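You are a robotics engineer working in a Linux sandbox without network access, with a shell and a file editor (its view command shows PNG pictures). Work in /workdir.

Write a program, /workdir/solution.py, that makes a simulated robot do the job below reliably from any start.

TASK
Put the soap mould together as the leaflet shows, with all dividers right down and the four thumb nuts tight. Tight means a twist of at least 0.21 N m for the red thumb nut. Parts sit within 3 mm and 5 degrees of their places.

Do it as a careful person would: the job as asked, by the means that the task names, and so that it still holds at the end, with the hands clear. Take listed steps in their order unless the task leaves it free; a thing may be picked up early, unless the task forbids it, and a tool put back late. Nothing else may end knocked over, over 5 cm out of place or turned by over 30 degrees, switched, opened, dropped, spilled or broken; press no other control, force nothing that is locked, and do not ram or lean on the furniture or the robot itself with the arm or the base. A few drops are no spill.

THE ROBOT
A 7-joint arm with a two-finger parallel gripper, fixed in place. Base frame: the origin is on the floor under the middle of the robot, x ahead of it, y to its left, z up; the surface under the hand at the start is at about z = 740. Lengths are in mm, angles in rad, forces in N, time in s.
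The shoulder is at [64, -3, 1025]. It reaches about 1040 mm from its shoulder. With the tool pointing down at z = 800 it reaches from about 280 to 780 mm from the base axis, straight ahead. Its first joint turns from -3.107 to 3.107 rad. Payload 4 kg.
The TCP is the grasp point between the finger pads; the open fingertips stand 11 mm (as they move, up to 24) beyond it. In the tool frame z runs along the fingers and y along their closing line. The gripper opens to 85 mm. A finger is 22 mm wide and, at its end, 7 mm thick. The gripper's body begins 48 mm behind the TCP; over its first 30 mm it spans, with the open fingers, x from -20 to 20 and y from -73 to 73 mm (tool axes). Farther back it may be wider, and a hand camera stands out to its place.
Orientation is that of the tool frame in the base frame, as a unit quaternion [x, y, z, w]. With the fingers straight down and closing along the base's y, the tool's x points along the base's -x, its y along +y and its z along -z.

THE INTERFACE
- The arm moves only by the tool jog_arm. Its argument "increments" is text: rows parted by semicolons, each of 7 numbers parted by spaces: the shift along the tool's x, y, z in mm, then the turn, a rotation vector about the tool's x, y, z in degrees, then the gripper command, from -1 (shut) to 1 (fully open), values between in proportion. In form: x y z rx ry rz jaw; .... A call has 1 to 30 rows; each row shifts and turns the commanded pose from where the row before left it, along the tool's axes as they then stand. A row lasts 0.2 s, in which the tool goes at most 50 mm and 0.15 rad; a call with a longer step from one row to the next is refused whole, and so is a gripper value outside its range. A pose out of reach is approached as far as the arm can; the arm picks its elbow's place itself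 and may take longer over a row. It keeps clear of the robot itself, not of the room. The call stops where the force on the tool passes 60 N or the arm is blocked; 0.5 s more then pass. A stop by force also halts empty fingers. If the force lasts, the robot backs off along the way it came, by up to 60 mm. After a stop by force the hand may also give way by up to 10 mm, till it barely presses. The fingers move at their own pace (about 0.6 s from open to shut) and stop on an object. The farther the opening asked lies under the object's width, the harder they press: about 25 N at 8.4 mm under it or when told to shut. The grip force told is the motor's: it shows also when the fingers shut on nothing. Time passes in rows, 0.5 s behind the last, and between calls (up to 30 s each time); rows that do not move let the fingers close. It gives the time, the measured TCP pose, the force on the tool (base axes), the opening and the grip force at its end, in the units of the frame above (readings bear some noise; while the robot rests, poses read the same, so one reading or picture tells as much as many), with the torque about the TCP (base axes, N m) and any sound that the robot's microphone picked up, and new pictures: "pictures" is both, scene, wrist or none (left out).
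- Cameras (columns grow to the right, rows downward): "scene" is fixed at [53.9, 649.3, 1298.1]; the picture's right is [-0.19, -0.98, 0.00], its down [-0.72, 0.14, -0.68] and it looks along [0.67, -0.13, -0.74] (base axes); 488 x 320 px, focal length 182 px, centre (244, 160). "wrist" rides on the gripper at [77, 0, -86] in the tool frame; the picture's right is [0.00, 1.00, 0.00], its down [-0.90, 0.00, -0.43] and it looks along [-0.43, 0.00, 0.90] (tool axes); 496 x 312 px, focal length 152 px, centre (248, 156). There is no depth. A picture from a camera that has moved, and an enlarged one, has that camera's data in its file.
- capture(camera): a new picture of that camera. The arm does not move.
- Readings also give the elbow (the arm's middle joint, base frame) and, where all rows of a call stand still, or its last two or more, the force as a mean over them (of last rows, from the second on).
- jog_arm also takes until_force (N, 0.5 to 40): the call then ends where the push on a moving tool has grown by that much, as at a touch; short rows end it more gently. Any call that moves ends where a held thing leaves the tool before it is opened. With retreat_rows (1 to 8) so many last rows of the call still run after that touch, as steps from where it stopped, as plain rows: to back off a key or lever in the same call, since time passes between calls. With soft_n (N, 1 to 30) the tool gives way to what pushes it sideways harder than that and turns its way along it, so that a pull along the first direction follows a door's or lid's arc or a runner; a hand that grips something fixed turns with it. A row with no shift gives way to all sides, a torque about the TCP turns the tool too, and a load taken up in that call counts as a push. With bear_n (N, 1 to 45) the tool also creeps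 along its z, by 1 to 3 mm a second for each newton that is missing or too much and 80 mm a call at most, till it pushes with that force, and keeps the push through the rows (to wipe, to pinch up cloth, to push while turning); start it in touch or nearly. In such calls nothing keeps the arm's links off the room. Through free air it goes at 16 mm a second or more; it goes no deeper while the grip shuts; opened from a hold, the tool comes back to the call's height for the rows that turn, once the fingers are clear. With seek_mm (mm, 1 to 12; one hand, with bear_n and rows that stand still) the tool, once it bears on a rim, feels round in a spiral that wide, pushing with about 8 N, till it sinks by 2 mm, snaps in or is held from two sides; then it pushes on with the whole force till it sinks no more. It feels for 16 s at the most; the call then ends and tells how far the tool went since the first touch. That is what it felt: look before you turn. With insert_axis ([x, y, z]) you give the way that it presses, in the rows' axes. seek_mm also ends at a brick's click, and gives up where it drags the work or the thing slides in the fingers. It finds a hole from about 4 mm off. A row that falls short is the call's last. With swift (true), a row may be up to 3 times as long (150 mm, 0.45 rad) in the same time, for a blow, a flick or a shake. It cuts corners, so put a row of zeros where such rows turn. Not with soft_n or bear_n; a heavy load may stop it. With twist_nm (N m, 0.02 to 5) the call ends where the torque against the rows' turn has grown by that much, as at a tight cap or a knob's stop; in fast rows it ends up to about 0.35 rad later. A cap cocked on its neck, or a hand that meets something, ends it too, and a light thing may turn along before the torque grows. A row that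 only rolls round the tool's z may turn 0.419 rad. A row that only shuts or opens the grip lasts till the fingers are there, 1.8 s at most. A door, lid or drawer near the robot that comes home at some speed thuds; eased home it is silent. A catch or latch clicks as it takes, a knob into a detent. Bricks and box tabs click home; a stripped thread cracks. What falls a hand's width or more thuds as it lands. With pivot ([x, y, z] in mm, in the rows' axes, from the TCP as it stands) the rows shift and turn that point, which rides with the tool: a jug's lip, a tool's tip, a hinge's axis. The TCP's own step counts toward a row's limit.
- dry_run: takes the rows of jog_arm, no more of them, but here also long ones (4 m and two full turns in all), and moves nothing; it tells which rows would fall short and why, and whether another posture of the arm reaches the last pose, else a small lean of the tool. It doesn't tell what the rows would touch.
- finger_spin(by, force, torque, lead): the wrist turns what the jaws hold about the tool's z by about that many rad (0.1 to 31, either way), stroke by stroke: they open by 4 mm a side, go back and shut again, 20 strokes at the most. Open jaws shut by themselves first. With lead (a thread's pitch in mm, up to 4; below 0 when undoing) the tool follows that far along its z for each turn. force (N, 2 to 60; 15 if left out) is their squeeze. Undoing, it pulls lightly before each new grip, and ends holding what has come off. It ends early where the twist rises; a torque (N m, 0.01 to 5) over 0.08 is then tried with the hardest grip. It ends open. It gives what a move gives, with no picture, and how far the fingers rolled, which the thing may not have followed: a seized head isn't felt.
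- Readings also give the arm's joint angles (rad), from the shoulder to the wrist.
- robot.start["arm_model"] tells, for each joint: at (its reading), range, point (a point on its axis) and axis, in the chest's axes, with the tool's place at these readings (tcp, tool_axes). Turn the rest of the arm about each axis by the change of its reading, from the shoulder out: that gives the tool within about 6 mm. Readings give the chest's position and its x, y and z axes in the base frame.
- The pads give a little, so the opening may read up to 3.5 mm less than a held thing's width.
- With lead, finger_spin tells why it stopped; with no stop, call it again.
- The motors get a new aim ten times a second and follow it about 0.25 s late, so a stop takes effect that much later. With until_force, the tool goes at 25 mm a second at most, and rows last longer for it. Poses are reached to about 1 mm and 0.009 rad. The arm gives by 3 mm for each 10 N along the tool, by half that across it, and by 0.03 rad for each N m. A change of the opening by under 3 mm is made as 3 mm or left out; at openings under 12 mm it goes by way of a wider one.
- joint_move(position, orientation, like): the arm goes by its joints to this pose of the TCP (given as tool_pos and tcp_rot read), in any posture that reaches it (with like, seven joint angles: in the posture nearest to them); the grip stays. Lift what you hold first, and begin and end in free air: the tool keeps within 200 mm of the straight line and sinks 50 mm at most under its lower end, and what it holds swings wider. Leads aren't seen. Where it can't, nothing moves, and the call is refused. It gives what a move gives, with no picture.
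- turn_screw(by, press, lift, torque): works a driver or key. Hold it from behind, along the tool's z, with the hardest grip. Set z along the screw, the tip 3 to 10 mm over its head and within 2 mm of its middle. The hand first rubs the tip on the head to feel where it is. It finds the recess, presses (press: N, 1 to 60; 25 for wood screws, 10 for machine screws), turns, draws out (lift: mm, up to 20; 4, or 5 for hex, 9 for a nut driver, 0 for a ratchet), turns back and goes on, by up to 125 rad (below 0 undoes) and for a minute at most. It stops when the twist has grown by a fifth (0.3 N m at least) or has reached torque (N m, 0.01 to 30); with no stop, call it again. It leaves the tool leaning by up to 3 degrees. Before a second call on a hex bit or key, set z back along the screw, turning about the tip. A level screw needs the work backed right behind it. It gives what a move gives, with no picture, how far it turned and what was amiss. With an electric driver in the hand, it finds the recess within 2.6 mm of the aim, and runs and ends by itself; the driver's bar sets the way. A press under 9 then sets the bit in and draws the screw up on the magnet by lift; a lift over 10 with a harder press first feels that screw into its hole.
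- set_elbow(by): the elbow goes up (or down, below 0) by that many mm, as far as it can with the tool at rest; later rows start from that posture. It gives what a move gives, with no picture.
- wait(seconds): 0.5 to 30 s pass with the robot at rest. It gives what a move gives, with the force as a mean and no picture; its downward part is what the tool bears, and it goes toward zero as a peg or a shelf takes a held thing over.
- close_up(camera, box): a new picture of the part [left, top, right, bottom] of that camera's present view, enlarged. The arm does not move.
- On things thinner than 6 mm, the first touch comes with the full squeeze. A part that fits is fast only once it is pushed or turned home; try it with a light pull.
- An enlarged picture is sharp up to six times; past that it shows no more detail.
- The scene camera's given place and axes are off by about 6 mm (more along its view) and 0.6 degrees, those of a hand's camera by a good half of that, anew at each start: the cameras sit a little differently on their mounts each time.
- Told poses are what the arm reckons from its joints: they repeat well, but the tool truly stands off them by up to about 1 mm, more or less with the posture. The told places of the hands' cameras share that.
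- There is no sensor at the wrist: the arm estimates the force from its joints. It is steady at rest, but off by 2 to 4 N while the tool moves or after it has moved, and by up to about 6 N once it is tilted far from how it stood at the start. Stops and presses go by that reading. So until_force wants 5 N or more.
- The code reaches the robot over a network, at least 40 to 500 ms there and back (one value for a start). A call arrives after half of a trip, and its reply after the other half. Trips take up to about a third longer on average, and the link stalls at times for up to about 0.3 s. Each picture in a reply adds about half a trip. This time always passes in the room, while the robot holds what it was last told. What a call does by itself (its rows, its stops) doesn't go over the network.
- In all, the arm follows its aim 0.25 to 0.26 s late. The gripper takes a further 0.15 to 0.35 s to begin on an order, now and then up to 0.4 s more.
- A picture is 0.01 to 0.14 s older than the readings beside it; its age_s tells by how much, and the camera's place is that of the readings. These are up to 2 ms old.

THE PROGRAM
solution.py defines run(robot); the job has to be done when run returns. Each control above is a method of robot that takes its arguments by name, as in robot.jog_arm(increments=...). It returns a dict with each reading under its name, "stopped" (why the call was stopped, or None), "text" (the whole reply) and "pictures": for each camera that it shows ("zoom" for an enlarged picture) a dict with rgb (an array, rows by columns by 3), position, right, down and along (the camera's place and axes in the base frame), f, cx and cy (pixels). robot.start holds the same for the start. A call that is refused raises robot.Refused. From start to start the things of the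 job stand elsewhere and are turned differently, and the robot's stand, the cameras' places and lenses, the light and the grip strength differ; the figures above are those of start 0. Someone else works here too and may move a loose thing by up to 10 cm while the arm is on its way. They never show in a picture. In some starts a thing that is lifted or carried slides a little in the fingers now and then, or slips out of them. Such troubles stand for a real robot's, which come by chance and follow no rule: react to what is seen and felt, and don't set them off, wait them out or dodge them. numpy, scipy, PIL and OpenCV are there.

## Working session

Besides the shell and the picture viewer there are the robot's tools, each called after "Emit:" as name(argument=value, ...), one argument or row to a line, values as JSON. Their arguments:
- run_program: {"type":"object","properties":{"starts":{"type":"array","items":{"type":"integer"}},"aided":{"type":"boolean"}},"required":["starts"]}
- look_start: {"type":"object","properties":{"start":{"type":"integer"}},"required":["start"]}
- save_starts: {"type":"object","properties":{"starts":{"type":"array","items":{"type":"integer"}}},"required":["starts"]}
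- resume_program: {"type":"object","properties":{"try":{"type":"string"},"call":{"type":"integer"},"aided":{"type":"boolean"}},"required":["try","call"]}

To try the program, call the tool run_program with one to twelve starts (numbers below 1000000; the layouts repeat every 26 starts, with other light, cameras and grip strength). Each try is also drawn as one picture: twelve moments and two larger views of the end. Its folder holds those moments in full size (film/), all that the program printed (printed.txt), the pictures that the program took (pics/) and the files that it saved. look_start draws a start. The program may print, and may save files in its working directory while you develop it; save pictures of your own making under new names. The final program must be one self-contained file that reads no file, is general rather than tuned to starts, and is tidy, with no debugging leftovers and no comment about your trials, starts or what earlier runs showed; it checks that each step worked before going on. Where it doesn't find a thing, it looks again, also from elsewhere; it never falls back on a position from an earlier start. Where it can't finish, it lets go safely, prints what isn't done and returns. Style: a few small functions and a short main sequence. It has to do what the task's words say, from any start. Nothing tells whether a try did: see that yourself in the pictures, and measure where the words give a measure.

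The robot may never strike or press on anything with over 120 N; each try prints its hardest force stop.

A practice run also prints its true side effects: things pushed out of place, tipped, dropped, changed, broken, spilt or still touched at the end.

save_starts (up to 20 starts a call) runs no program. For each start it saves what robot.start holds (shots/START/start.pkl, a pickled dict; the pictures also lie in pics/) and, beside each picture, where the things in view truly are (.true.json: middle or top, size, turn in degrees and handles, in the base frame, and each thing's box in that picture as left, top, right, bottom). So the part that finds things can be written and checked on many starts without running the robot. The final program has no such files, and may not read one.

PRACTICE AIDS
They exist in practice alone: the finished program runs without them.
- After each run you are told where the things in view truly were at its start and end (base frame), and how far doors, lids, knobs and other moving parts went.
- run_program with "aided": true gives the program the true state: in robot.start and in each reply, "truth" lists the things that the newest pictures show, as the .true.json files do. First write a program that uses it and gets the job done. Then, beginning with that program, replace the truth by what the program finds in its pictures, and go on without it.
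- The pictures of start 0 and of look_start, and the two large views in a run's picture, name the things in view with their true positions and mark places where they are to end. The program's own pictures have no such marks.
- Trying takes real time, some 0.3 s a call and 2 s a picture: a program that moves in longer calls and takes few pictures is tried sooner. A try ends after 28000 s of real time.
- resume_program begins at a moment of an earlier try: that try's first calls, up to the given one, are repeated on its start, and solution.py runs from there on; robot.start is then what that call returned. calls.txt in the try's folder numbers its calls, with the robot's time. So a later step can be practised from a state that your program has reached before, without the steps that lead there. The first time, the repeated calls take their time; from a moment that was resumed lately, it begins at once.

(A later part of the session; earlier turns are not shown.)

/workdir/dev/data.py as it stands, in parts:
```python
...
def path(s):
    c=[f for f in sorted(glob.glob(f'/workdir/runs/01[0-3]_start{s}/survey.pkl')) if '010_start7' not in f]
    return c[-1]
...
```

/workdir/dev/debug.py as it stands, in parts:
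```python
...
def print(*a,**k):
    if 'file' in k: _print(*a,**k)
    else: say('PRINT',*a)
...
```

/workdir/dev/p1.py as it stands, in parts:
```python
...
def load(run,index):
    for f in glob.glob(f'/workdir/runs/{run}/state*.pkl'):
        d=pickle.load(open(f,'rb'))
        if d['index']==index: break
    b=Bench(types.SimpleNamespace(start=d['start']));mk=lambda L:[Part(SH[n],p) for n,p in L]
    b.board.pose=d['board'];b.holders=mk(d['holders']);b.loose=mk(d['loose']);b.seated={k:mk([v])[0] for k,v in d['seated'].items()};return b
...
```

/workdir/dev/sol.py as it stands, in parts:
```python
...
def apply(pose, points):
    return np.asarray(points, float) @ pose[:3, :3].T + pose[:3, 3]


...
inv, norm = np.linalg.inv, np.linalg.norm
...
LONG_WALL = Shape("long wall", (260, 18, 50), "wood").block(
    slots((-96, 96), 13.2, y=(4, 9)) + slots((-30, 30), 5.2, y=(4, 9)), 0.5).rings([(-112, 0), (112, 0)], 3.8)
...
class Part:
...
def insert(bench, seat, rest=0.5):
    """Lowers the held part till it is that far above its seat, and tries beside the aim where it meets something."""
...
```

View /workdir/v1.png

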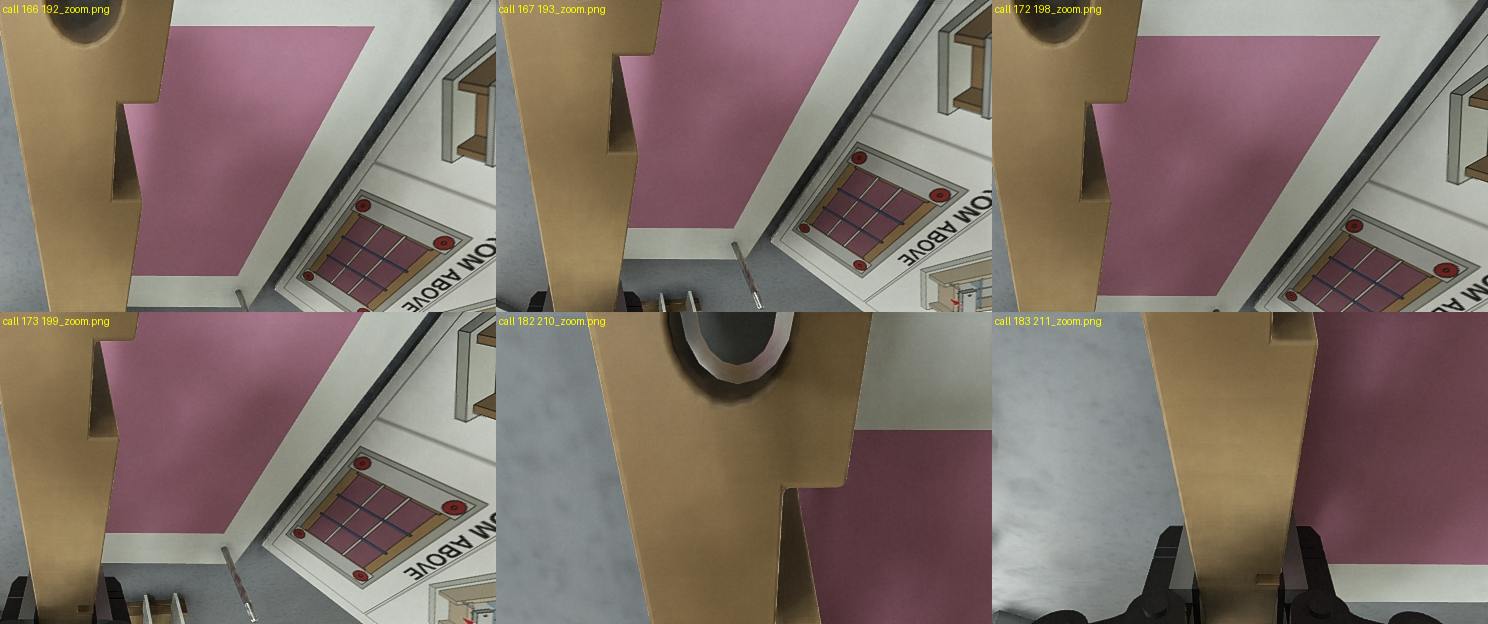

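```bash
cd /workdir; python - <<'EOF'
import sys;sys.path.insert(0,'dev')
from p1 import *
d=pickle.load(open('runs/034_start9/state144.pkl','rb'))
for n,p in d['loose']:
    if n=='long wall':
        o=apply(inv(d['board']),Part(LONG_WALL,p).outline);k=(abs(o[:,:2])<[140,100]).all(1);print(k.sum(),o[k].min(0) if k.any() else '',o[k].max(0) if k.any() else '')
EOF
for s in 30 35 15 28 14 20; do echo == $s; grep -v " hold \|short \[\|text\|^elbow\|^joints\|^chest\|^[^[]" runs/034_start$s/events.txt | sed 's/array//g' | cut -c1-135; done
```

```text
0  
37 [-137.52  -97.03    1.21] [-115.81  -69.62   22.2 ]
== 30
[190] trouble 1 DROPPED at row 8
[269] lost 67 long wall found [(([520.,  56., 777.]), ([-0.09, -0.  ,  1.  ]), ([ 0.1, -0.1, -0.5]))]
[297] trouble 1 the part slipped out of the fingers
[376] lost 106 long wall found [(([520.,  56., 776.]), ([-0.09, -0.  ,  1.  ]), ([ 0.4,  0.2, -0.6]))]
[675] trouble 5 DROPPED at row 5
[743] lost 206 white divider found [(([ 460., -373.,  762.]), ([ 0.05, -0.99, -0.16]), ([-0.1, -0.2, -0.7]))]
[959] trouble 7 DROPPED at row 9
[1028] lost 283 blue divider found [(([ 396., -312.,  742.]), ([-0.  ,  1.  , -0.01]), ([ 0.4, -0.3, -0.3]))]
== 35
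[136] trouble 0 DROPPED at row 6
[235] lost 73 long wall found [(([210., 593., 758.]), ([0.02, 0.98, 0.2 ]), ([1.3, 0.2, 0.5]))]
[248] lost 77 short wall found [(([251., 626., 747.]), ([0.  , 1.  , 0.01]), ([ 0.4, -0.1,  1.1]))]
[778] trouble 4 DROPPED at row 7
[866] lost 178 white divider found [(([576., 225., 743.]), ([ 0.  , -1.  ,  0.02]), ([ 0.4, -0.2,  0.6]))]
[985] trouble 5 the fingers missed the white divider
[1076] lost 234 blue divider found [(([675., 225., 773.]), ([0.01, 0.09, 1.  ]), ([ 1. , -0.4,  0.8]))]
[1088] lost 238 white divider found [(([595., 234., 743.]), ([-0., -1.,  0.]), ([ 0.1, -0.4,  0.8]))]
[1271] trouble 6 DROPPED at row 3
[1368] lost 290 blue divider found [(([698., 286., 765.]), ([-0., -1.,  0.]), ([0.1, 0.2, 0.8])), (([678., 227., 772.]), ([-0.  , -0.13
== 15
[198] trouble 1 DROPPED at row 11
[274] lost 67 long wall found [(([311., 511., 749.]), ([ 0.,  1., -0.]), ([1.1, 0.5, 0.1]))]
[638] trouble 5 DROPPED at row 11
[708] lost 173 white divider found [(([526., 188., 812.]), ([-0., -1., -0.]), ([ 0.6, -0.1,  0.2]))]
[925] trouble 7 DROPPED at row 4
[992] lost 250 blue divider found [(([637.,  99., 749.]), ([-0.07, -1.  ,  0.06]), ([ 0.6, -0.2,  0.9]))]
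== 28
[132] trouble 0 the part slipped out of the fingers
[236] trouble 0 DROPPED at row 9
[335] lost 95 long wall found [(([230., 475., 764.]), ([0.03, 1.  , 0.06]), ([-0.4, -1.1, -0.7]))]
[360] lost 99 short wall found [(([155., 604., 745.]), ([ 0.,  1., -0.]), ([-0.4, -1.5, -1. ])), (([214., 641., 745.]), ([-0.,  1., -0.
[1048] trouble 5 DROPPED at row 11
[1140] lost 228 white divider found [(([589., 242., 752.]), ([-0.11, -0.99, -0.  ]), ([-0.4, -0.6, -1.3]))]
[1346] trouble 6 DROPPED at row 6
[1436] lost 279 blue divider found [(([602., 228., 741.]), ([-0.  ,  1.  , -0.01]), ([-0.3, -0.5, -1. ]))]
[1614] trouble 7 the fingers missed the blue divider
[1707] lost 333 blue divider found [(([319., 352., 756.]), ([ 0.15, -0.98,  0.15]), ([-0. , -1. , -0.4]))]
[1797] trouble 7 the fingers missed the blue divider
[1891] lost 361 blue divider found [(([251., 419., 752.]), ([ 0.15,  0.99, -0.02]), ([ 0.3, -1.3, -1.1]))]
== 14
[207] trouble 1 the part slipped out of the fingers
[307] trouble 1 DROPPED at row 6
[404] lost 106 long wall found [(([491., 144., 760.]), ([-0.07,  1.  , -0.03]), ([ 0.3, -0.3,  0.8]))]
[426] lost 110 short wall found [(([413., 121., 746.]), ([ 0.01, -1.  ,  0.01]), ([0.1, 0.5, 0.2])), (([539., 204., 747.]), ([-0.  ,  1
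[605] trouble 2 the part slipped out of the fingers
[694] lost 169 short wall found [(([525., 226., 746.]), ([ 0.  ,  1.  , -0.01]), ([ 0.3, -0.1,  0.2]))]
[1037] trouble 4 DROPPED at row 8
[1124] lost 243 white divider found [(([ 453., -328.,  742.]), ([ 0., -1.,  0.]), ([-0.2,  0. ,  0.2]))]
[1399] trouble 6 DROPPED at row 7
[1485] lost 315 blue divider found [(([ 375., -228.,  750.]), ([0.08, 0.99, 0.07]), ([ 0.4, -0.1,  0.3]))]
== 20
[190] trouble 1 DROPPED at row 4
[532] trouble 5 DROPPED at row 3
[588] lost 147 white divider found []
[588] trouble 5 the white divider is not to be found
[647] lost 184 white divider found []
[647] trouble 5 the white divider is not to be found
[704] lost 221 white divider found []
[704] trouble 5 the white divider is not to be found
[783] lost 258 white divider found [(([ 582., -454.,  764.]), ([ 0., -1.,  0.]), ([-1.1, -1.3, -0.3]))]
[906] placed 5 white divider True [ 1.3 -0.9  1.5  0.  -0.1 -0.1]
[995] trouble 7 DROPPED at row 4
[1061] lost 335 blue divider found [(([ 464., -410.,  758.]), ([ 0.05, -1.  , -0.01]), ([-1.3, -1.5, -0.4]))]
[1133] trouble 7 the fingers missed the blue divider
[1198] lost 362 blue divider found [(([ 487., -190.,  806.]), ([ 0.04, -0.99,  0.12]), ([ 23.6, -40.3, -10.5]))]
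[1218] trouble 7 the fingers met something at the blue divider
[1285] lost 387 blue divider found [(([ 464., -153.,  813.]), ([-0.72, -0.69, -0.01]), ([ 1. , -2. , -1.6]))]
[1400] trouble 7 the blue divider does not go in
[1481] lost 447 blue divider found [(([ 373., -129.,  754.]), ([ 0.15, -0.98, -0.13]), ([-0.5, -0.6, -0.6]))]
[1513] lost 451 thumb nut found [(([ 698., -415.,  754.]), ([-0.  ,  1.  ,  0.06]), ([340. , -77.7,   5.7]))]
```

```bash
cd /workdir; show(){ awk -v a=$2 -v b=$3 '{t=substr($1,2)+0} t>=a && t<=b' runs/034_start$1/log.txt | grep -v "truth" | sed 's/ J \[.*//' | cut -c1-175; }; show 35 895 985; echo; show 28 1545 1614 | grep "HOLD\|feel\|plan\|grip"
```

```text
[904 c481]   HOLD 185 white divider changed [ 0.  0.  0.  0. -0. -0.] true-est [ 0.51 -0.    0.77] (0, [870.0, 919.0])
[904 c483]   fit 186 board q0.92 [-0.58 -0.07  0.08 -0.    0.    0.02] n 2
[904 c483]   fit 187 short wall q0.00 [ 0. -0.  0. -0. -0. -0.] n 2
[912 c484]   feel {'force': 6, 'step': 4} False left [-0.13  0.55  0.5 ] [-0.04 -0.13  0.07] F [-1.8, 1.3, 1.4] w 4.1
[912 c487]   HOLD 189 white divider changed [ 0.  0.  0. -0.  0. -0.] true-est [-0.06  0.28  0.16] (0, [819.0, 868.0])
[912 c489]   fit 190 board q0.89 [ 0.15  0.01 -0.05 -0.   -0.    0.01] n 2
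[912 c489]   fit 191 short wall q0.00 [ 0.    0.01  0.   -0.   -0.    0.  ] n 2
[920 c491]   feel {'force': 6, 'step': 1.3} False left [-0.02 -0.05  0.05] [-0.04 -0.14  0.06] F [-1.6, 0.9, 3.0] w 4.1
[923 c492]   feel {'force': 6, 'step': 1.3} False left [ 0.08 -0.15  0.65] [-0.04 -0.14  0.06] F [-1.1, 1.3, 2.8] w 4.1
[927 c493]   feel {'force': 6, 'step': 1.3} False left [0.18 0.25 0.35] [-0.04 -0.14  0.06] F [-1.9, 0.0, 2.3] w 4.1
[930 c494]   feel {'force': 6, 'step': 1.3} False left [-0.42 -0.15 -0.05] [-0.04 -0.14  0.06] F [-2.5, 0.6, 2.0] w 4.1
[934 c495]   feel {'force': 6, 'step': 1.3} False left [-0.02  0.05 -0.05] [ 0.01 -0.03  0.06] F [-1.6, 0.5, 2.6] w 4.1
[936 c496]   grip 14.1 13.9 0.0 F [-1.6, 0.4, 2.5]
[950 c507]   fit 193 board q0.89 [ 0.27  0.04 -0.11  0.    0.   -0.04] n 8
[950 c507] PLACED 4 white divider True [ 0.27  0.53  0.81 -0.07  0.21 -0.03] [760.0, 808.0] [0.77 0.73 0.44 0.34]
[950 c507] PART 5 white divider
[950 c507]   plan white divider 1 cost 200.0 0.3s
[950 c507]   plan white divider 20 cost 10.0 w 48.0 open 58 [ -45.   20.   24.    0.  127. -127.] tilt 1 2.0s
[950 c507]   plan white divider 20 cost 10.0 w 48.0 open 58 [ -45.   20.   24.    0.  127. -127.] tilt 1 2.0s
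[963 c510]   fit 203 white divider q0.90 [ 0.12  0.   -0.44 -0.    0.11 -0.  ] n 2
[963 c510]   plan white divider 20 cost 10.0 w 48.0 open 58 [ -45.   20.   24.    0.  127. -127.] tilt 1 2.0s
[969 c511]   grip 58.0 58.3 0.0 F [-1.8, 0.2, 1.4]
[974 c513]   feel {'force': 8, 'step': 6} False left [ 0.39 -0.23  0.08] [ 0.05  0.13 -0.09] F [-1.0, 1.0, 1.7] w 58.3
[974 c514]   fit 204 white divider q0.83 [-0.27  0.    0.11 -0.   -0.11 -0.  ] n 1
[977 c515]   feel {'force': 8} False left [ 0.11  0.03 -0.02] [ 0.05  0.13 -0.2 ] F [-1.7, 1.0, 2.0] w 58.3
[980 c516]   feel {'force': 8, 'step': 4} False left [0.33 0.3  0.28] [ 0.05  0.13 -0.2 ] F [-1.0, 0.0, 0.8] w 58.3
[983 c517]   feel {'force': 5, 'step': 1} True left [ 0.23 -0.05 -3.32] [-0.05  0.19 -0.2 ] F [-1.7, -0.7, 2.0] w 58.3
[985 c518] EVENT text stopped in row 1: the held thing left the tool; the commanded pose is now the measured one
[985 c518]   grip 0 0.0 30.0 F [-1.6, 0.0, 0.5]
[985 c518] EVENT trouble 5 the fingers missed the white divider
[985 c518] ['fit_next', 'grasp']

[1545 c807]   feel {'force': 8} False left [-0.18 -0.11  0.18] [-0.05 -0.2   0.13] F [-0.4, 1.3, 1.3] w 58.0
[1548 c808]   feel {'force': 8, 'step': 4} False left [0.35 0.04 0.28] [-0.05 -0.2   0.13] F [-0.4, 0.7, 1.4] w 58.0
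[1551 c809]   feel {'force': 5, 'step': 1} True left [-0.18 -0.51 -4.12] [ 0.3  -0.27  0.12] F [-0.4, 0.0, 1.8] w 58.0
[1553 c810]   grip 0 48.4 21.8 F [-2.6, -0.3, 3.6]
[1570 c819]   HOLD 313 blue divider changed [ 0. -0.  0. -0. -0.  0.] true-est [ 0.17 -0.14 -0.22] (10, [869.0, 918.0])
[1577 c820]   feel {'force': 6, 'step': 3} False left [-0.06  0.37  0.17] [ 0.33 -0.05  0.37] F [-0.6, 2.3, 1.8] w 48.4
[1580 c821]   feel {'force': 6, 'step': 3} False left [-0.06  0.57  0.07] [ 0.33 -0.05  0.37] F [-1.8, 2.8, 2.1] w 48.4
[1583 c822]   feel {'force': 6, 'step': 1} False left [-0.26  0.47 -1.83] [0.53 0.06 0.72] F [-1.4, 1.5, 6.5] w 48.4
[1585 c823]   feel {'force': 6, 'step': 1} True left [  0.24   0.37 -14.03] [0.68 0.06 0.78] F [-2.3, 2.2, 4.0] w 48.1
[1587 c824]   grip 58.4 58.0 0.0 F [-2.3, 2.9, 2.7]
[1589 c825]   plan blue divider 1 cost 2.3 w 4.0 open 14 [   0.   -0.   -2.   -0.    0. -180.] tilt 9 0.2s
[1589 c825]   plan blue divider 1 cost 2.3 w 4.0 open 14 [   0.   -0.   -2.   -0.    0. -180.] tilt 9 0.2s
[1599 c828]   plan blue divider 1 cost 2.3 w 4.0 open 14 [   0.   -0.   -2.   -0.    0. -180.] tilt 9 0.3s
[1602 c829]   grip 14.0 14.5 0.1 F [-1.6, -1.0, -0.1]
[1607 c831]   feel {'force': 8, 'step': 6} False left [-0.27  0.41 -0.66] [ 0.03 -0.17 -0.12] F [-1.1, 0.0, 2.3] w 14.5
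[1609 c833]   feel {'force': 8} False left [ 0.27  0.04 -0.93] [ 0.03 -0.13  0.17] F [0.2, 0.2, 2.1] w 14.5
[1612 c834]   feel {'force': 8, 'step': 4} False left [-0.11 -0.12 -0.28] [ 0.03 -0.13  0.17] F [-1.3, 1.2, 2.0] w 14.5
[1614 c835]   grip 0 0.0 15.7 F [-1.7, 1.5, 2.0]
```

```bash
cd /workdir; cat > solution.py <<'EOF'
from PIL import Image
import numpy as np
def run(robot):
    ims=[]
    def snap(tag):
        r=robot.close_up(camera='wrist',box=[83,0,414,208]);ims.append(r['pictures']['zoom']['rgb'])
        print(tag,[(t['centre'],t['tilt'],t['foot_top_z']) for t in r['truth'] if 'blue' in t['name']])
    snap('held')
    j=58.4/42.5-1
    robot.jog_arm(increments=f'0 0 0 0 0 0 {j:.4f}');snap('open')
    robot.wait(seconds=1);snap('wait')
    for i in range(3):
        robot.jog_arm(increments=f'0 0 -9 0 0 0 {j:.4f}');snap('back')
    Image.fromarray(np.vstack([np.hstack(ims[:3]),np.hstack(ims[3:])])).save('seq.png')
EOF
```

```text
(no output)
```

Emit:
resume_program(
  try="034_start28",
  call=823,
  aided=true,
)

```text
start 28: the program ran to its end; ended at 1597 s after 11 calls; force stops 0; side effects: sm cross2 is still touched; picture: runs/035_start28/film.png
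truly, at the start (base frame, mm): soap mould board middle [462.0, 432.0, 788.0], turned -45.0 degrees; long mould wall middle [232.0, 774.0, 765.0], turned -35.0 degrees; short mould wall middle [194.0, 622.0, 765.0], turned -43.0 degrees; long mould wall middle [241.0, 656.0, 765.0], turned -50.0 degrees; short mould wall middle [145.0, 595.0, 765.0], turned -60.0 degrees; white divider middle [726.0, 276.0, 772.0], turned -64.0 degrees; blue divider middle [658.0, 243.0, 772.0], turned -64.0 degrees; clamp bar middle [78.0, 534.0, 746.0], turned -34.0 degrees; white divider middle [760.0, 293.0, 772.0], turned -64.0 degrees; blue divider middle [692.0, 259.0, 772.0], turned -64.0 degrees; clamp bar middle [570.0, 110.0, 746.0], turned -79.0 degrees; red thumb nut middle [292.0, 353.0, 748.0], turned -166.0 degrees; red thumb nut middle [445.0, 251.0, 748.0], turned -139.0 degrees; red thumb nut middle [371.0, 298.0, 748.0], turned 43.0 degrees; red thumb nut middle [406.0, 136.0, 748.0], turned -89.0 degrees; divider holder middle [709.0, 268.0, 751.0], turned -64.0 degrees
truly, at the end (base frame, mm): soap mould board middle [462.0, 432.0, 788.0], turned -45.0 degrees; long mould wall middle [409.0, 377.0, 785.0], turned 135.0 degrees; short mould wall middle [395.0, 500.0, 785.0], turned 45.0 degrees; long mould wall middle [517.0, 486.0, 785.0], turned 135.0 degrees; short mould wall middle [531.0, 364.0, 785.0], turned 45.0 degrees; white divider middle [479.0, 447.0, 784.0], turned -45.0 degrees; blue divider middle [484.0, 410.0, 784.0], turned 45.0 degrees; clamp bar middle [78.0, 534.0, 746.0], turned -34.0 degrees; white divider middle [447.0, 416.0, 784.0], turned 135.0 degrees; blue divider middle [357.0, 424.0, 814.0], turned 62.0 degrees; clamp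 bar middle [570.0, 110.0, 746.0], turned -79.0 degrees; red thumb nut middle [292.0, 353.0, 748.0], turned -166.0 degrees; soap mould leaflet middle [581.0, 702.0, 873.0], turned -52.0 degrees; divider holder middle [717.0, 272.0, 751.0], turned -64.0 degrees
held [([484.0, 410.0, 784.0], 0, [760.0, 808.0]), ([334.0, 451.0, 834.0], 10, [809.0, 859.0])]
open [([484.0, 410.0, 784.0], 0, [760.0, 808.0]), ([349.0, 439.0, 812.0], 90, [810.0, 814.0])]
wait [([484.0, 410.0, 784.0], 0, [760.0, 808.0]), ([349.0, 439.0, 812.0], 90, [810.0, 814.0])]
back [([484.0, 410.0, 784.0], 0, [760.0, 808.0]), ([352.0, 434.0, 813.0], 91, [810.0, 815.0])]
back [([484.0, 410.0, 784.0], 0, [760.0, 808.0]), ([355.0, 429.0, 813.0], 92, [809.0, 817.0])]
back [([484.0, 410.0, 784.0], 0, [760.0, 808.0]), ([357.0, 424.0, 814.0], 93, [809.0, 819.0])]
```

```bash
cd /workdir; cat > solution.py <<'EOF'
import numpy as np
from scipy.spatial.transform import Rotation
def run(robot):
    def snap(tag,q):
        r=robot.close_up(camera='wrist',box=[83,0,414,208])
        print(tag,q['force'],q['ft_torque'],q['grip_width'],[(t['centre'],t['tilt'],t['foot_top_z']) for t in r['truth'] if 'blue' in t['name'] and t['centre'][2]>790])
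    up=Rotation.from_quat(robot.start['tcp_rot']).as_matrix()[2]
    snap('held',robot.start)
    for i in range(2):
        u=up*1.0;snap('up',robot.jog_arm(increments=f'{u[0]:.2f} {u[1]:.2f} {u[2]:.2f} 0 0 0 -1;0 0 0 0 0 0 -1'))
    j=58.4/42.5-1
    snap('open',robot.jog_arm(increments=f'0 0 0 0 0 0 {j:.4f}'))
    snap('back',robot.jog_arm(increments=f'0 0 -9 0 0 0 {j:.4f};0 0 -9 0 0 0 {j:.4f};0 0 -9 0 0 0 {j:.4f}'))
EOF
```

```text
(no output)
```

Emit:
resume_program(
  try="034_start28",
  call=823,
  aided=true,
)

```text
start 28: the program ran to its end; ended at 1595 s after 9 calls; force stops 0; side effects: sm cross2 is still touched; picture: runs/036_start28/film.png
truly, at the start (base frame, mm): soap mould board middle [462.0, 432.0, 788.0], turned -45.0 degrees; long mould wall middle [232.0, 774.0, 765.0], turned -35.0 degrees; short mould wall middle [194.0, 622.0, 765.0], turned -43.0 degrees; long mould wall middle [241.0, 656.0, 765.0], turned -50.0 degrees; short mould wall middle [145.0, 595.0, 765.0], turned -60.0 degrees; white divider middle [726.0, 276.0, 772.0], turned -64.0 degrees; blue divider middle [658.0, 243.0, 772.0], turned -64.0 degrees; clamp bar middle [78.0, 534.0, 746.0], turned -34.0 degrees; white divider middle [760.0, 293.0, 772.0], turned -64.0 degrees; blue divider middle [692.0, 259.0, 772.0], turned -64.0 degrees; clamp bar middle [570.0, 110.0, 746.0], turned -79.0 degrees; red thumb nut middle [292.0, 353.0, 748.0], turned -166.0 degrees; red thumb nut middle [445.0, 251.0, 748.0], turned -139.0 degrees; red thumb nut middle [371.0, 298.0, 748.0], turned 43.0 degrees; red thumb nut middle [406.0, 136.0, 748.0], turned -89.0 degrees; divider holder middle [709.0, 268.0, 751.0], turned -64.0 degrees
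truly, at the end (base frame, mm): soap mould board middle [462.0, 432.0, 788.0], turned -45.0 degrees; long mould wall middle [409.0, 377.0, 785.0], turned 135.0 degrees; short mould wall middle [395.0, 500.0, 785.0], turned 45.0 degrees; long mould wall middle [517.0, 486.0, 785.0], turned 135.0 degrees; short mould wall middle [531.0, 364.0, 785.0], turned 45.0 degrees; white divider middle [479.0, 447.0, 784.0], turned -45.0 degrees; blue divider middle [484.0, 410.0, 784.0], turned 45.0 degrees; clamp bar middle [78.0, 534.0, 746.0], turned -34.0 degrees; white divider middle [447.0, 416.0, 784.0], turned 135.0 degrees; blue divider middle [366.0, 419.0, 816.0], turned 52.0 degrees; clamp bar middle [570.0, 110.0, 746.0], turned -79.0 degrees; red thumb nut middle [292.0, 353.0, 748.0], turned -166.0 degrees; soap mould leaflet middle [581.0, 702.0, 873.0], turned -52.0 degrees; divider holder middle [717.0, 272.0, 751.0], turned -64.0 degrees
held [-2.3, 2.2, 4.0] [0.12, -0.16, -0.03] 48.1 [([334.0, 451.0, 834.0], 10, [809.0, 859.0])]
up [-2.4, 3.5, 2.5] [0.04, 0.0, 0.16] 48.1 [([335.0, 450.0, 834.0], 10, [809.0, 859.0])]
up [-2.6, 3.2, 0.3] [0.03, 0.08, -0.05] 48.1 [([335.0, 450.0, 835.0], 10, [810.0, 860.0])]
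open [-2.7, 3.4, 0.5] [0.04, 0.07, -0.04] 58.0 [([357.0, 433.0, 813.0], 92, [810.0, 816.0])]
back [-1.4, 5.4, 0.3] [0.04, 0.16, 0.24] 58.0 [([366.0, 419.0, 816.0], 98, [810.0, 821.0])]
```

View /workdir/runs/035_start28/seq.png

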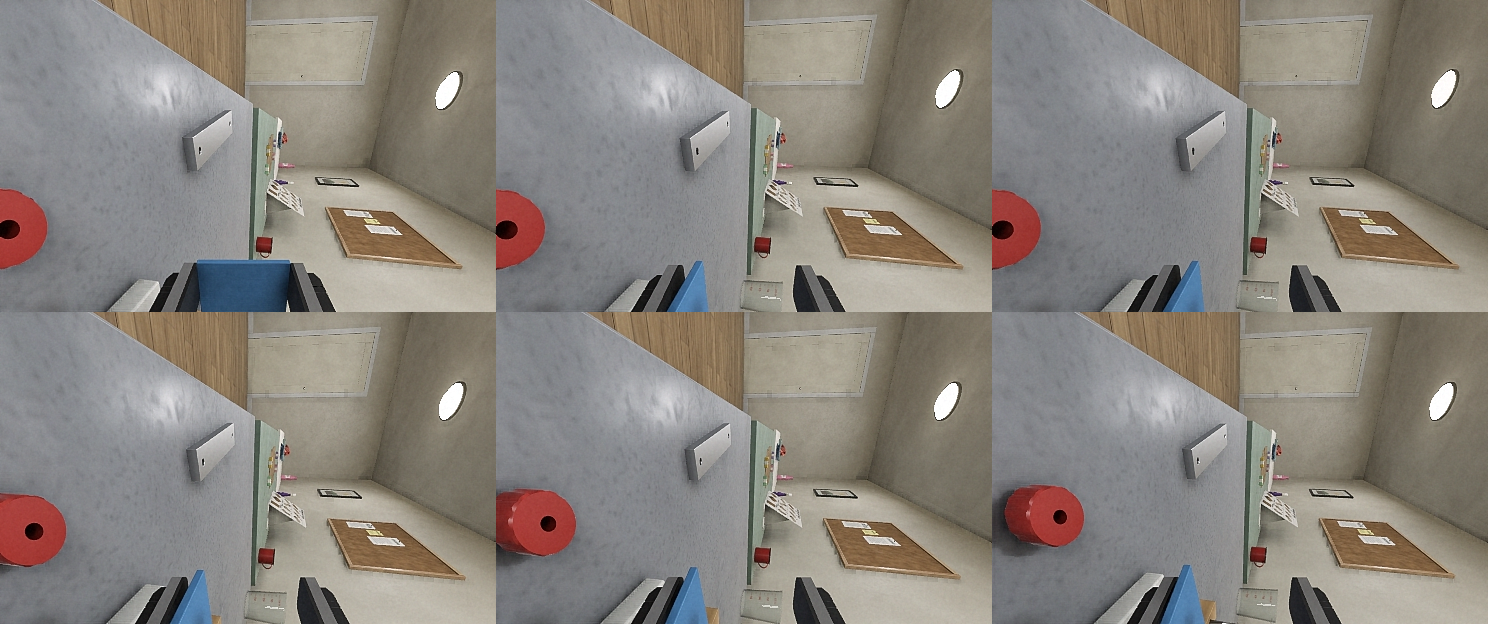

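```bash
cd /workdir; cat dev/mk.sh; wc -l src/*; cat src/80_work.py
```

```text
#!/bin/bash
cd /workdir; out=""
for f in src/*.py "$@"; do cat $f; echo; echo; done | python -c "import sys;print(sys.stdin.read().rstrip())" > solution.py
python -m py_compile solution.py
   83 src/10_geom.py
  143 src/20_shapes.py
  158 src/30_arm.py
  115 src/40_camera.py
  146 src/50_fit.py
  123 src/60_find.py
  187 src/70_bench.py
   91 src/75_plan.py
  268 src/80_work.py
   34 src/90_main.py
 1348 total
# ---------------------------------------------------------------- handling the parts

GUIDES = {SHORT_WALL: {LONG_WALL: (96, 4)}, WHITE: {SHORT_WALL: (22.5, 2)}, BLUE: {LONG_WALL: (30, 4), WHITE: (30, 0)}}
NUDGES = [(0, 0), (0, 0.7), (0, -0.7), (1, 0), (-1, 0), (2.2, 0), (-2.2, 0), (1, 0.8), (-1, -0.8), (1, -0.8), (-1, 0.8), (0, 1.5), (0, -1.5)]
TIGHT = 0.4


def inspect(bench, part, span):
    """Measures the part from where the hand is. A fallen one may show too poorly from there, and keeps its pose."""
    known = part.pose
    if refit(bench, part, bench.camera.shoot(part.outline, 3 if span > 4 else 2), span) < 0.35:
        part.pose = known
        if abs(known[2, 2]) > np.cos(5 * DEG):
            raise Trouble(f"the {part.shape.name} is not where it was")


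def in_pads(shape, hold):
    """The pose in the tool frame that a part takes once the pads have squared it up."""
    middle = apply(hold, shape.bounds.mean(0))
    across = hold[:3, np.argmax(abs(hold[1, :3]))]
    axis = np.cross(across * np.sign(across[1]), [0, 1, 0])
    return shift(*middle * [1, 0, 1]) @ turn(*unit(axis) * np.arcsin(norm(axis))) @ shift(*-middle) @ hold


def grasp(bench, part, goals):
    """Looks at the part, grips it, and returns the goal that the grip was chosen for."""
    arm, name = bench.arm, part.shape.name
    way = plan(bench, part, goals)
    above = way.tool @ shift(z=-110) if tilt(way.tool) > 35 * DEG else raised(way.tool, 120)
    bench.travel(arm.in_reach(above, part.middle))
    inspect(bench, part, 7)
    way = plan(bench, part, goals)
    if way.cost >= HOPELESS:
        raise Trouble(f"the fingers cannot get at the {name}")
    part.pose, hold = way.pose, inv(way.tool) @ way.pose
    arm.grip(way.opening)
    bench.travel(arm.in_reach(way.tool @ shift(z=-90), part.middle))
    blocked = arm.feel(arm.in_reach(way.tool @ shift(z=-42)), force=8, step=6)
    inspect(bench, part, 2)
    tool = part.pose @ inv(hold)
    if blocked or arm.feel(arm.in_reach(tool @ shift(z=-34)), force=8) or arm.feel(tool, force=8, step=4):
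        raise Trouble(f"the fingers met something at the {name}")
    if "divider" in name and way.width == part.shape.size[2]:
        arm.feel(tool @ shift(z=6), force=5, step=1)
    arm.grip(0)
    if not max(way.width - 4, 2) < arm.width < way.width + 2.5:
        raise Trouble(f"the fingers missed the {name}")
    bench.held, bench.hold, bench.origin = part, in_pads(part.shape, inv(arm.pose) @ part.pose), part.pose
    measure_hold(bench)
    return way.goal


def measure_hold(bench):
    """Measures where the part sits between the pads that have just closed on it."""
    views, part = bench.camera.centre_column(), bench.held
    part.pose = views[0].tool @ bench.hold
    by_tool_axes = [[1.1, 1.1, 0], [0, 0, 0], [0.5, 0.5, 0.2], [0.05, 0.1, 0.3] if part.shape is not NUT else [0, 0, 0]]
    fit([part], views, [], *(by_tool_axes @ abs(bench.hold[:3, :3])).reshape(2, 6))
    bench.hold = inv(views[0].tool) @ part.pose


def check_hold(bench):
    """Measures how the part has slid or swivelled between the pads, by its edges that run from pad to pad."""
    views, part = bench.camera.centre_column(), bench.held
    pads = views[0].tool @ shift(z=9)
    part.pose, closing = views[0].tool @ bench.hold, pads[:3, 1]
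    seen = [Sight(view, part, []) for view in views]
    points = np.vstack([sight.points[abs(sight.directions @ closing) > 0.9] for sight in seen])
    down = unit(np.cross(closing, np.cross([0, 0, -1], closing)))
    drifts, slides = np.mgrid[-6:7, -5:92].reshape(2, -1) * 0.3
    shifts, options = np.outer(slides, down) + np.outer(drifts, np.cross(closing, down)), []
    for swivel in [0] if part.shape is NUT else np.arange(-20, 21) * 0.4:
        change = pads @ turn(y=swivel * DEG) @ inv(pads)
        moved = apply(change, points) + shifts[:, None]
        total, count = agreement(views, moved, np.broadcast_to(closing, moved.shape))
        scores = (total / np.maximum(count, 1)).sum(1) / (len(points) + 1)
        changed = drifts ** 2 + slides ** 2 + swivel ** 2 > 0.4
        scores *= 1 - changed * (0.1 + 0.05 * drifts ** 2 + 0.003 * abs(slides) + 0.01 * abs(swivel))
        best = scores.argmax()
        options.append((scores[best], shift(*shifts[best]) @ change if changed[best] else np.eye(4)))
    score, change = max(options, key=lambda option: option[0])
    if score < 0.25:
        raise Trouble(f"the {part.shape.name} has moved in the fingers")
    bench.hold = inv(views[0].tool) @ change @ part.pose


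def lift(bench, height=30):
    """Draws the held part up between the planes of the pads."""
    arm = bench.arm
    up = arm.aim[2, :3] * [1, tilt(arm.aim) > 35 * DEG, 1]
    arm.go(arm.in_reach(arm.aim @ shift(*unit(up) * height)), step=8)


def let_go(bench):
    arm, part = bench.arm, bench.held
    part.pose, bench.held = arm.pose @ bench.hold, None
    arm.grip(arm.gripped + 10 if arm.gripped else arm.jaw)
    arm.go(arm.in_reach(arm.aim @ shift(z=-45)), step=10)


def bring_over(bench, pose, height):
    """Carries the held part to that height over the pose, and measures how it is held by now."""
    bench.travel(bench.arm.in_reach(raised(pose, height) @ inv(bench.hold)))
    check_hold(bench)


def lower(bench, pose, heights, step):
    """Lowers the held part over the pose from height to height. Returns whether it met something."""
    arm = bench.arm
    return any(arm.feel(arm.in_reach(raised(pose, height) @ inv(bench.hold)), force=6, step=step) for height in heights)


def set_down(bench, pose):
    try:
        bring_over(bench, pose, 60)
    except Trouble:
        if bench.arm.width < bench.arm.gripped - 2.5:
            raise
    lower(bench, pose, (25, 5), 3) or lower(bench, pose, (-2, -15), 1)
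    let_go(bench)


def measure_seat(bench, seat, span):
    """The pose that the held part has to take: over its posts, or in line with the grooves as they stand."""
    shape, views = bench.held.shape, bench.camera.shoot(bench.board.outline, 2)
    bench.held.pose = bench.arm.pose @ bench.hold
    if refit_mould(bench, views, span) < 0.4:
        raise Trouble("the board is not where it was")
    goal, grooves, along = bench.board.pose @ seat, [], []
    for guide in bench.seated.values():
        if guide.shape in GUIDES.get(shape, ()):
            fit([guide], views, bench.parts, [0] * 6, [0.3, 0.3, 0, 0, 0, 0.1])
            x, y = GUIDES[shape][guide.shape]
            grooves.append(min(apply(inv(goal) @ guide.pose, [[x, y, 0], [-x, y, 0]]), key=lambda point: abs(point[1])))
            along += [grooves[-1][0]] * (guide.shape is WHITE)
    if not grooves:
        return goal
    slope, across = np.polyfit(*np.transpose(grooves)[:2], 1)
    return goal @ shift(np.mean(along or 0), across) @ turn(z=slope)


def height_over(bench, pose):
    return (inv(pose) @ bench.arm.pose @ bench.hold)[2, 3]


def insert(bench, seat, rest=0.5):
    """Lowers the held part till it is that far above its seat, and tries beside the aim where it meets something."""
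    part = bench.held
    entry = (50 if part.shape in GUIDES else POST_HEIGHT) - seat[2, 3] + part.shape.size[2]
    bring_over(bench, bench.board.pose @ seat, POST_HEIGHT + 35 - seat[2, 3] + part.shape.size[2])
    lower(bench, measure_seat(bench, seat, 8), [entry + 10], 4)
    check_hold(bench)
    goal, height = measure_seat(bench, seat, 2), entry + 6
    for along, across in NUDGES:
        aim = goal @ shift(along, across)
        bench.arm.go(bench.arm.in_reach(raised(aim, height) @ inv(bench.hold)), step=4)
        stages = [stage for stage in (entry + 2, entry - 6, 28, 18) if rest + 3 < stage < height - 1]
        touched = lower(bench, aim, sorted(stages, reverse=True) + [rest], 1.3)
        if not touched or height_over(bench, goal) < 9:
            return
        lift(bench, 3)
        check_hold(bench)
        height = height_over(bench, goal)
    raise Trouble(f"the {part.shape.name} does not go in")


def tighten(bench):
    """Turns the nut until it has stopped the wrist at the full torque twice running."""
    stops = 0
    for _ in range(9):
        stops = stops + 1 if "torque asked for" in bench.arm.spin(by=31, force=15, torque=TIGHT, lead=1) else 0
        if stops == 2:
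            return
    raise Trouble("the thumb nut does not get tight")


def unscrew(bench):
    arm = bench.arm
    for _ in range(6):
        arm.spin(by=-31, force=25, torque=2 * TIGHT, lead=-1)
        if arm.width < NUT.size[0] + 2:
            return arm.grip(0)
    raise Trouble("the thumb nut does not come off")


def drag(bench, part):
    """Presses on a part that the fingers cannot take, and draws it to where there is room and reach."""
    arm, others = bench.arm, [other for other in bench.parts if other is not part]

    def merit(step):
        rooms = [min(distances(apply(inv(other.pose), part.outline + share * step), other.shape.boxes).min() for other in others)
                 for share in (0.3, 0.6, 1)]
        radius = norm((part.middle + step - arm.shoulder)[:2])
        return min(rooms[-1], 25) + 20 * min(*rooms, 0) - max(radius - 680, norm(bench.board.middle[:2]) - 160 - radius, 0)

    step = max((apply(turn(z=angle * DEG), [length, 0, 0]) for angle in range(0, 360, 20) for length in (25, 50, 80)), key=merit)
    top = part.middle + [0, 0, min(part.shape.size / 2 / (abs(part.pose[2, :3]) + 1e-6))]
    tools = [arm.in_reach(shift(*top) @ turn(z=arm.bearing(top) + angle * DEG) @ DOWN @ shift(z=-fingertip(12)), top)
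             for angle in (0, -30, 30, -60, 60, -90, 90)]
    tool = max(tools, key=lambda tool: min(clearance(bench, tool, 0, others), 5))
    arm.grip(0)
    bench.travel(arm.in_reach(tool @ shift(z=-60), top))
    if arm.feel(tool @ shift(z=-10), tool @ shift(z=14), step=2):
        arm.feel(shift(*step) @ arm.aim @ shift(z=1.5), force=12)
    raise Trouble(f"the {part.shape.name} had to be drawn out")


def on_board(bench, part):
    return (abs(apply(inv(bench.board.pose), part.core)[:, :2]) < BOARD.size[:2] / 2).all(1).any()


def fit_next(bench, index):
    """Brings a part to this seat, or else a fallen part to where it can be taken better."""
    shape, seat = SEATS[index]
    if shape is NUT:
        seat = seat @ turn(z=bench.arm.bearing((bench.board.pose @ seat)[:3, 3]) - heading(bench.board.pose) + np.pi / 2)
    parts = [part for part in bench.loose if part.shape is shape]
    parts = [part for part in parts if on_board(bench, part)] or parts
    if not parts:
        raise Trouble(f"the {shape.name} is not to be found")
    for goals in ([seat], rests(bench, shape)):
        cost, part = min(((plan(bench, part, goals).cost, part) for part in parts), key=lambda pair: pair[0])
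        if cost < HOPELESS:
            break
    else:
        drag(bench, part)
    goal = grasp(bench, part, goals)
    if shape is NUT and norm(apply(inv(bench.board.pose), part.middle)[:2] - POSTS, axis=1).min() < 5:
        unscrew(bench)
    lift(bench)
    if goal is not seat:
        return set_down(bench, bench.board.pose @ goal)
    insert(bench, seat, 7 if shape is NUT else 0.5)
    if shape is NUT:
        tighten(bench)
    let_go(bench)
    review(bench, index, part)


def free_hand(bench):
    """Puts back what the hand still holds, and lifts the hand clear."""
    arm, part = bench.arm, bench.held
    try:
        if part and arm.gripped and arm.width > arm.gripped - 2.5:
            lift(bench, 60)
            set_down(bench, bench.origin)
    except Trouble:
        pass
    if bench.held:
        bench.held.pose, bench.held = arm.pose @ bench.hold, None
    arm.grip(max(arm.jaw, arm.width + 10))
    arm.follow([arm.in_reach(arm.pose @ shift(z=-45))], step=10)
    arm.follow(arm.route(arm.in_reach(arm.cartesian([400, arm.bearing(arm.pose[:3, 3]), bench.table + 350, 0, 0, 0, 0])), bench.table + 350))


def look_again(bench, swing):
    """Finds all parts anew after something has slipped, fallen or been moved."""
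    spot = np.r_[bench.arm.pose[:2, 3], bench.table + 30]
    free_hand(bench)
    bench.arm.grip(85)
    bench.arm.straighten()
    views = survey(bench, swing)
    lost = [shape for shape in STANDING if bench.missing(shape)]
    if lost:
        around = spot + np.array(list(itertools.product(range(-150, 151, 30), range(-150, 151, 30), [0])))
        views += views_over(bench, spot + [0, 0, 40], bench.arm.bearing(spot), around, ((-50, -70), (-50, 70), (50, 0)))
    for shape in lost:
        search_lost(bench, shape, views)
```

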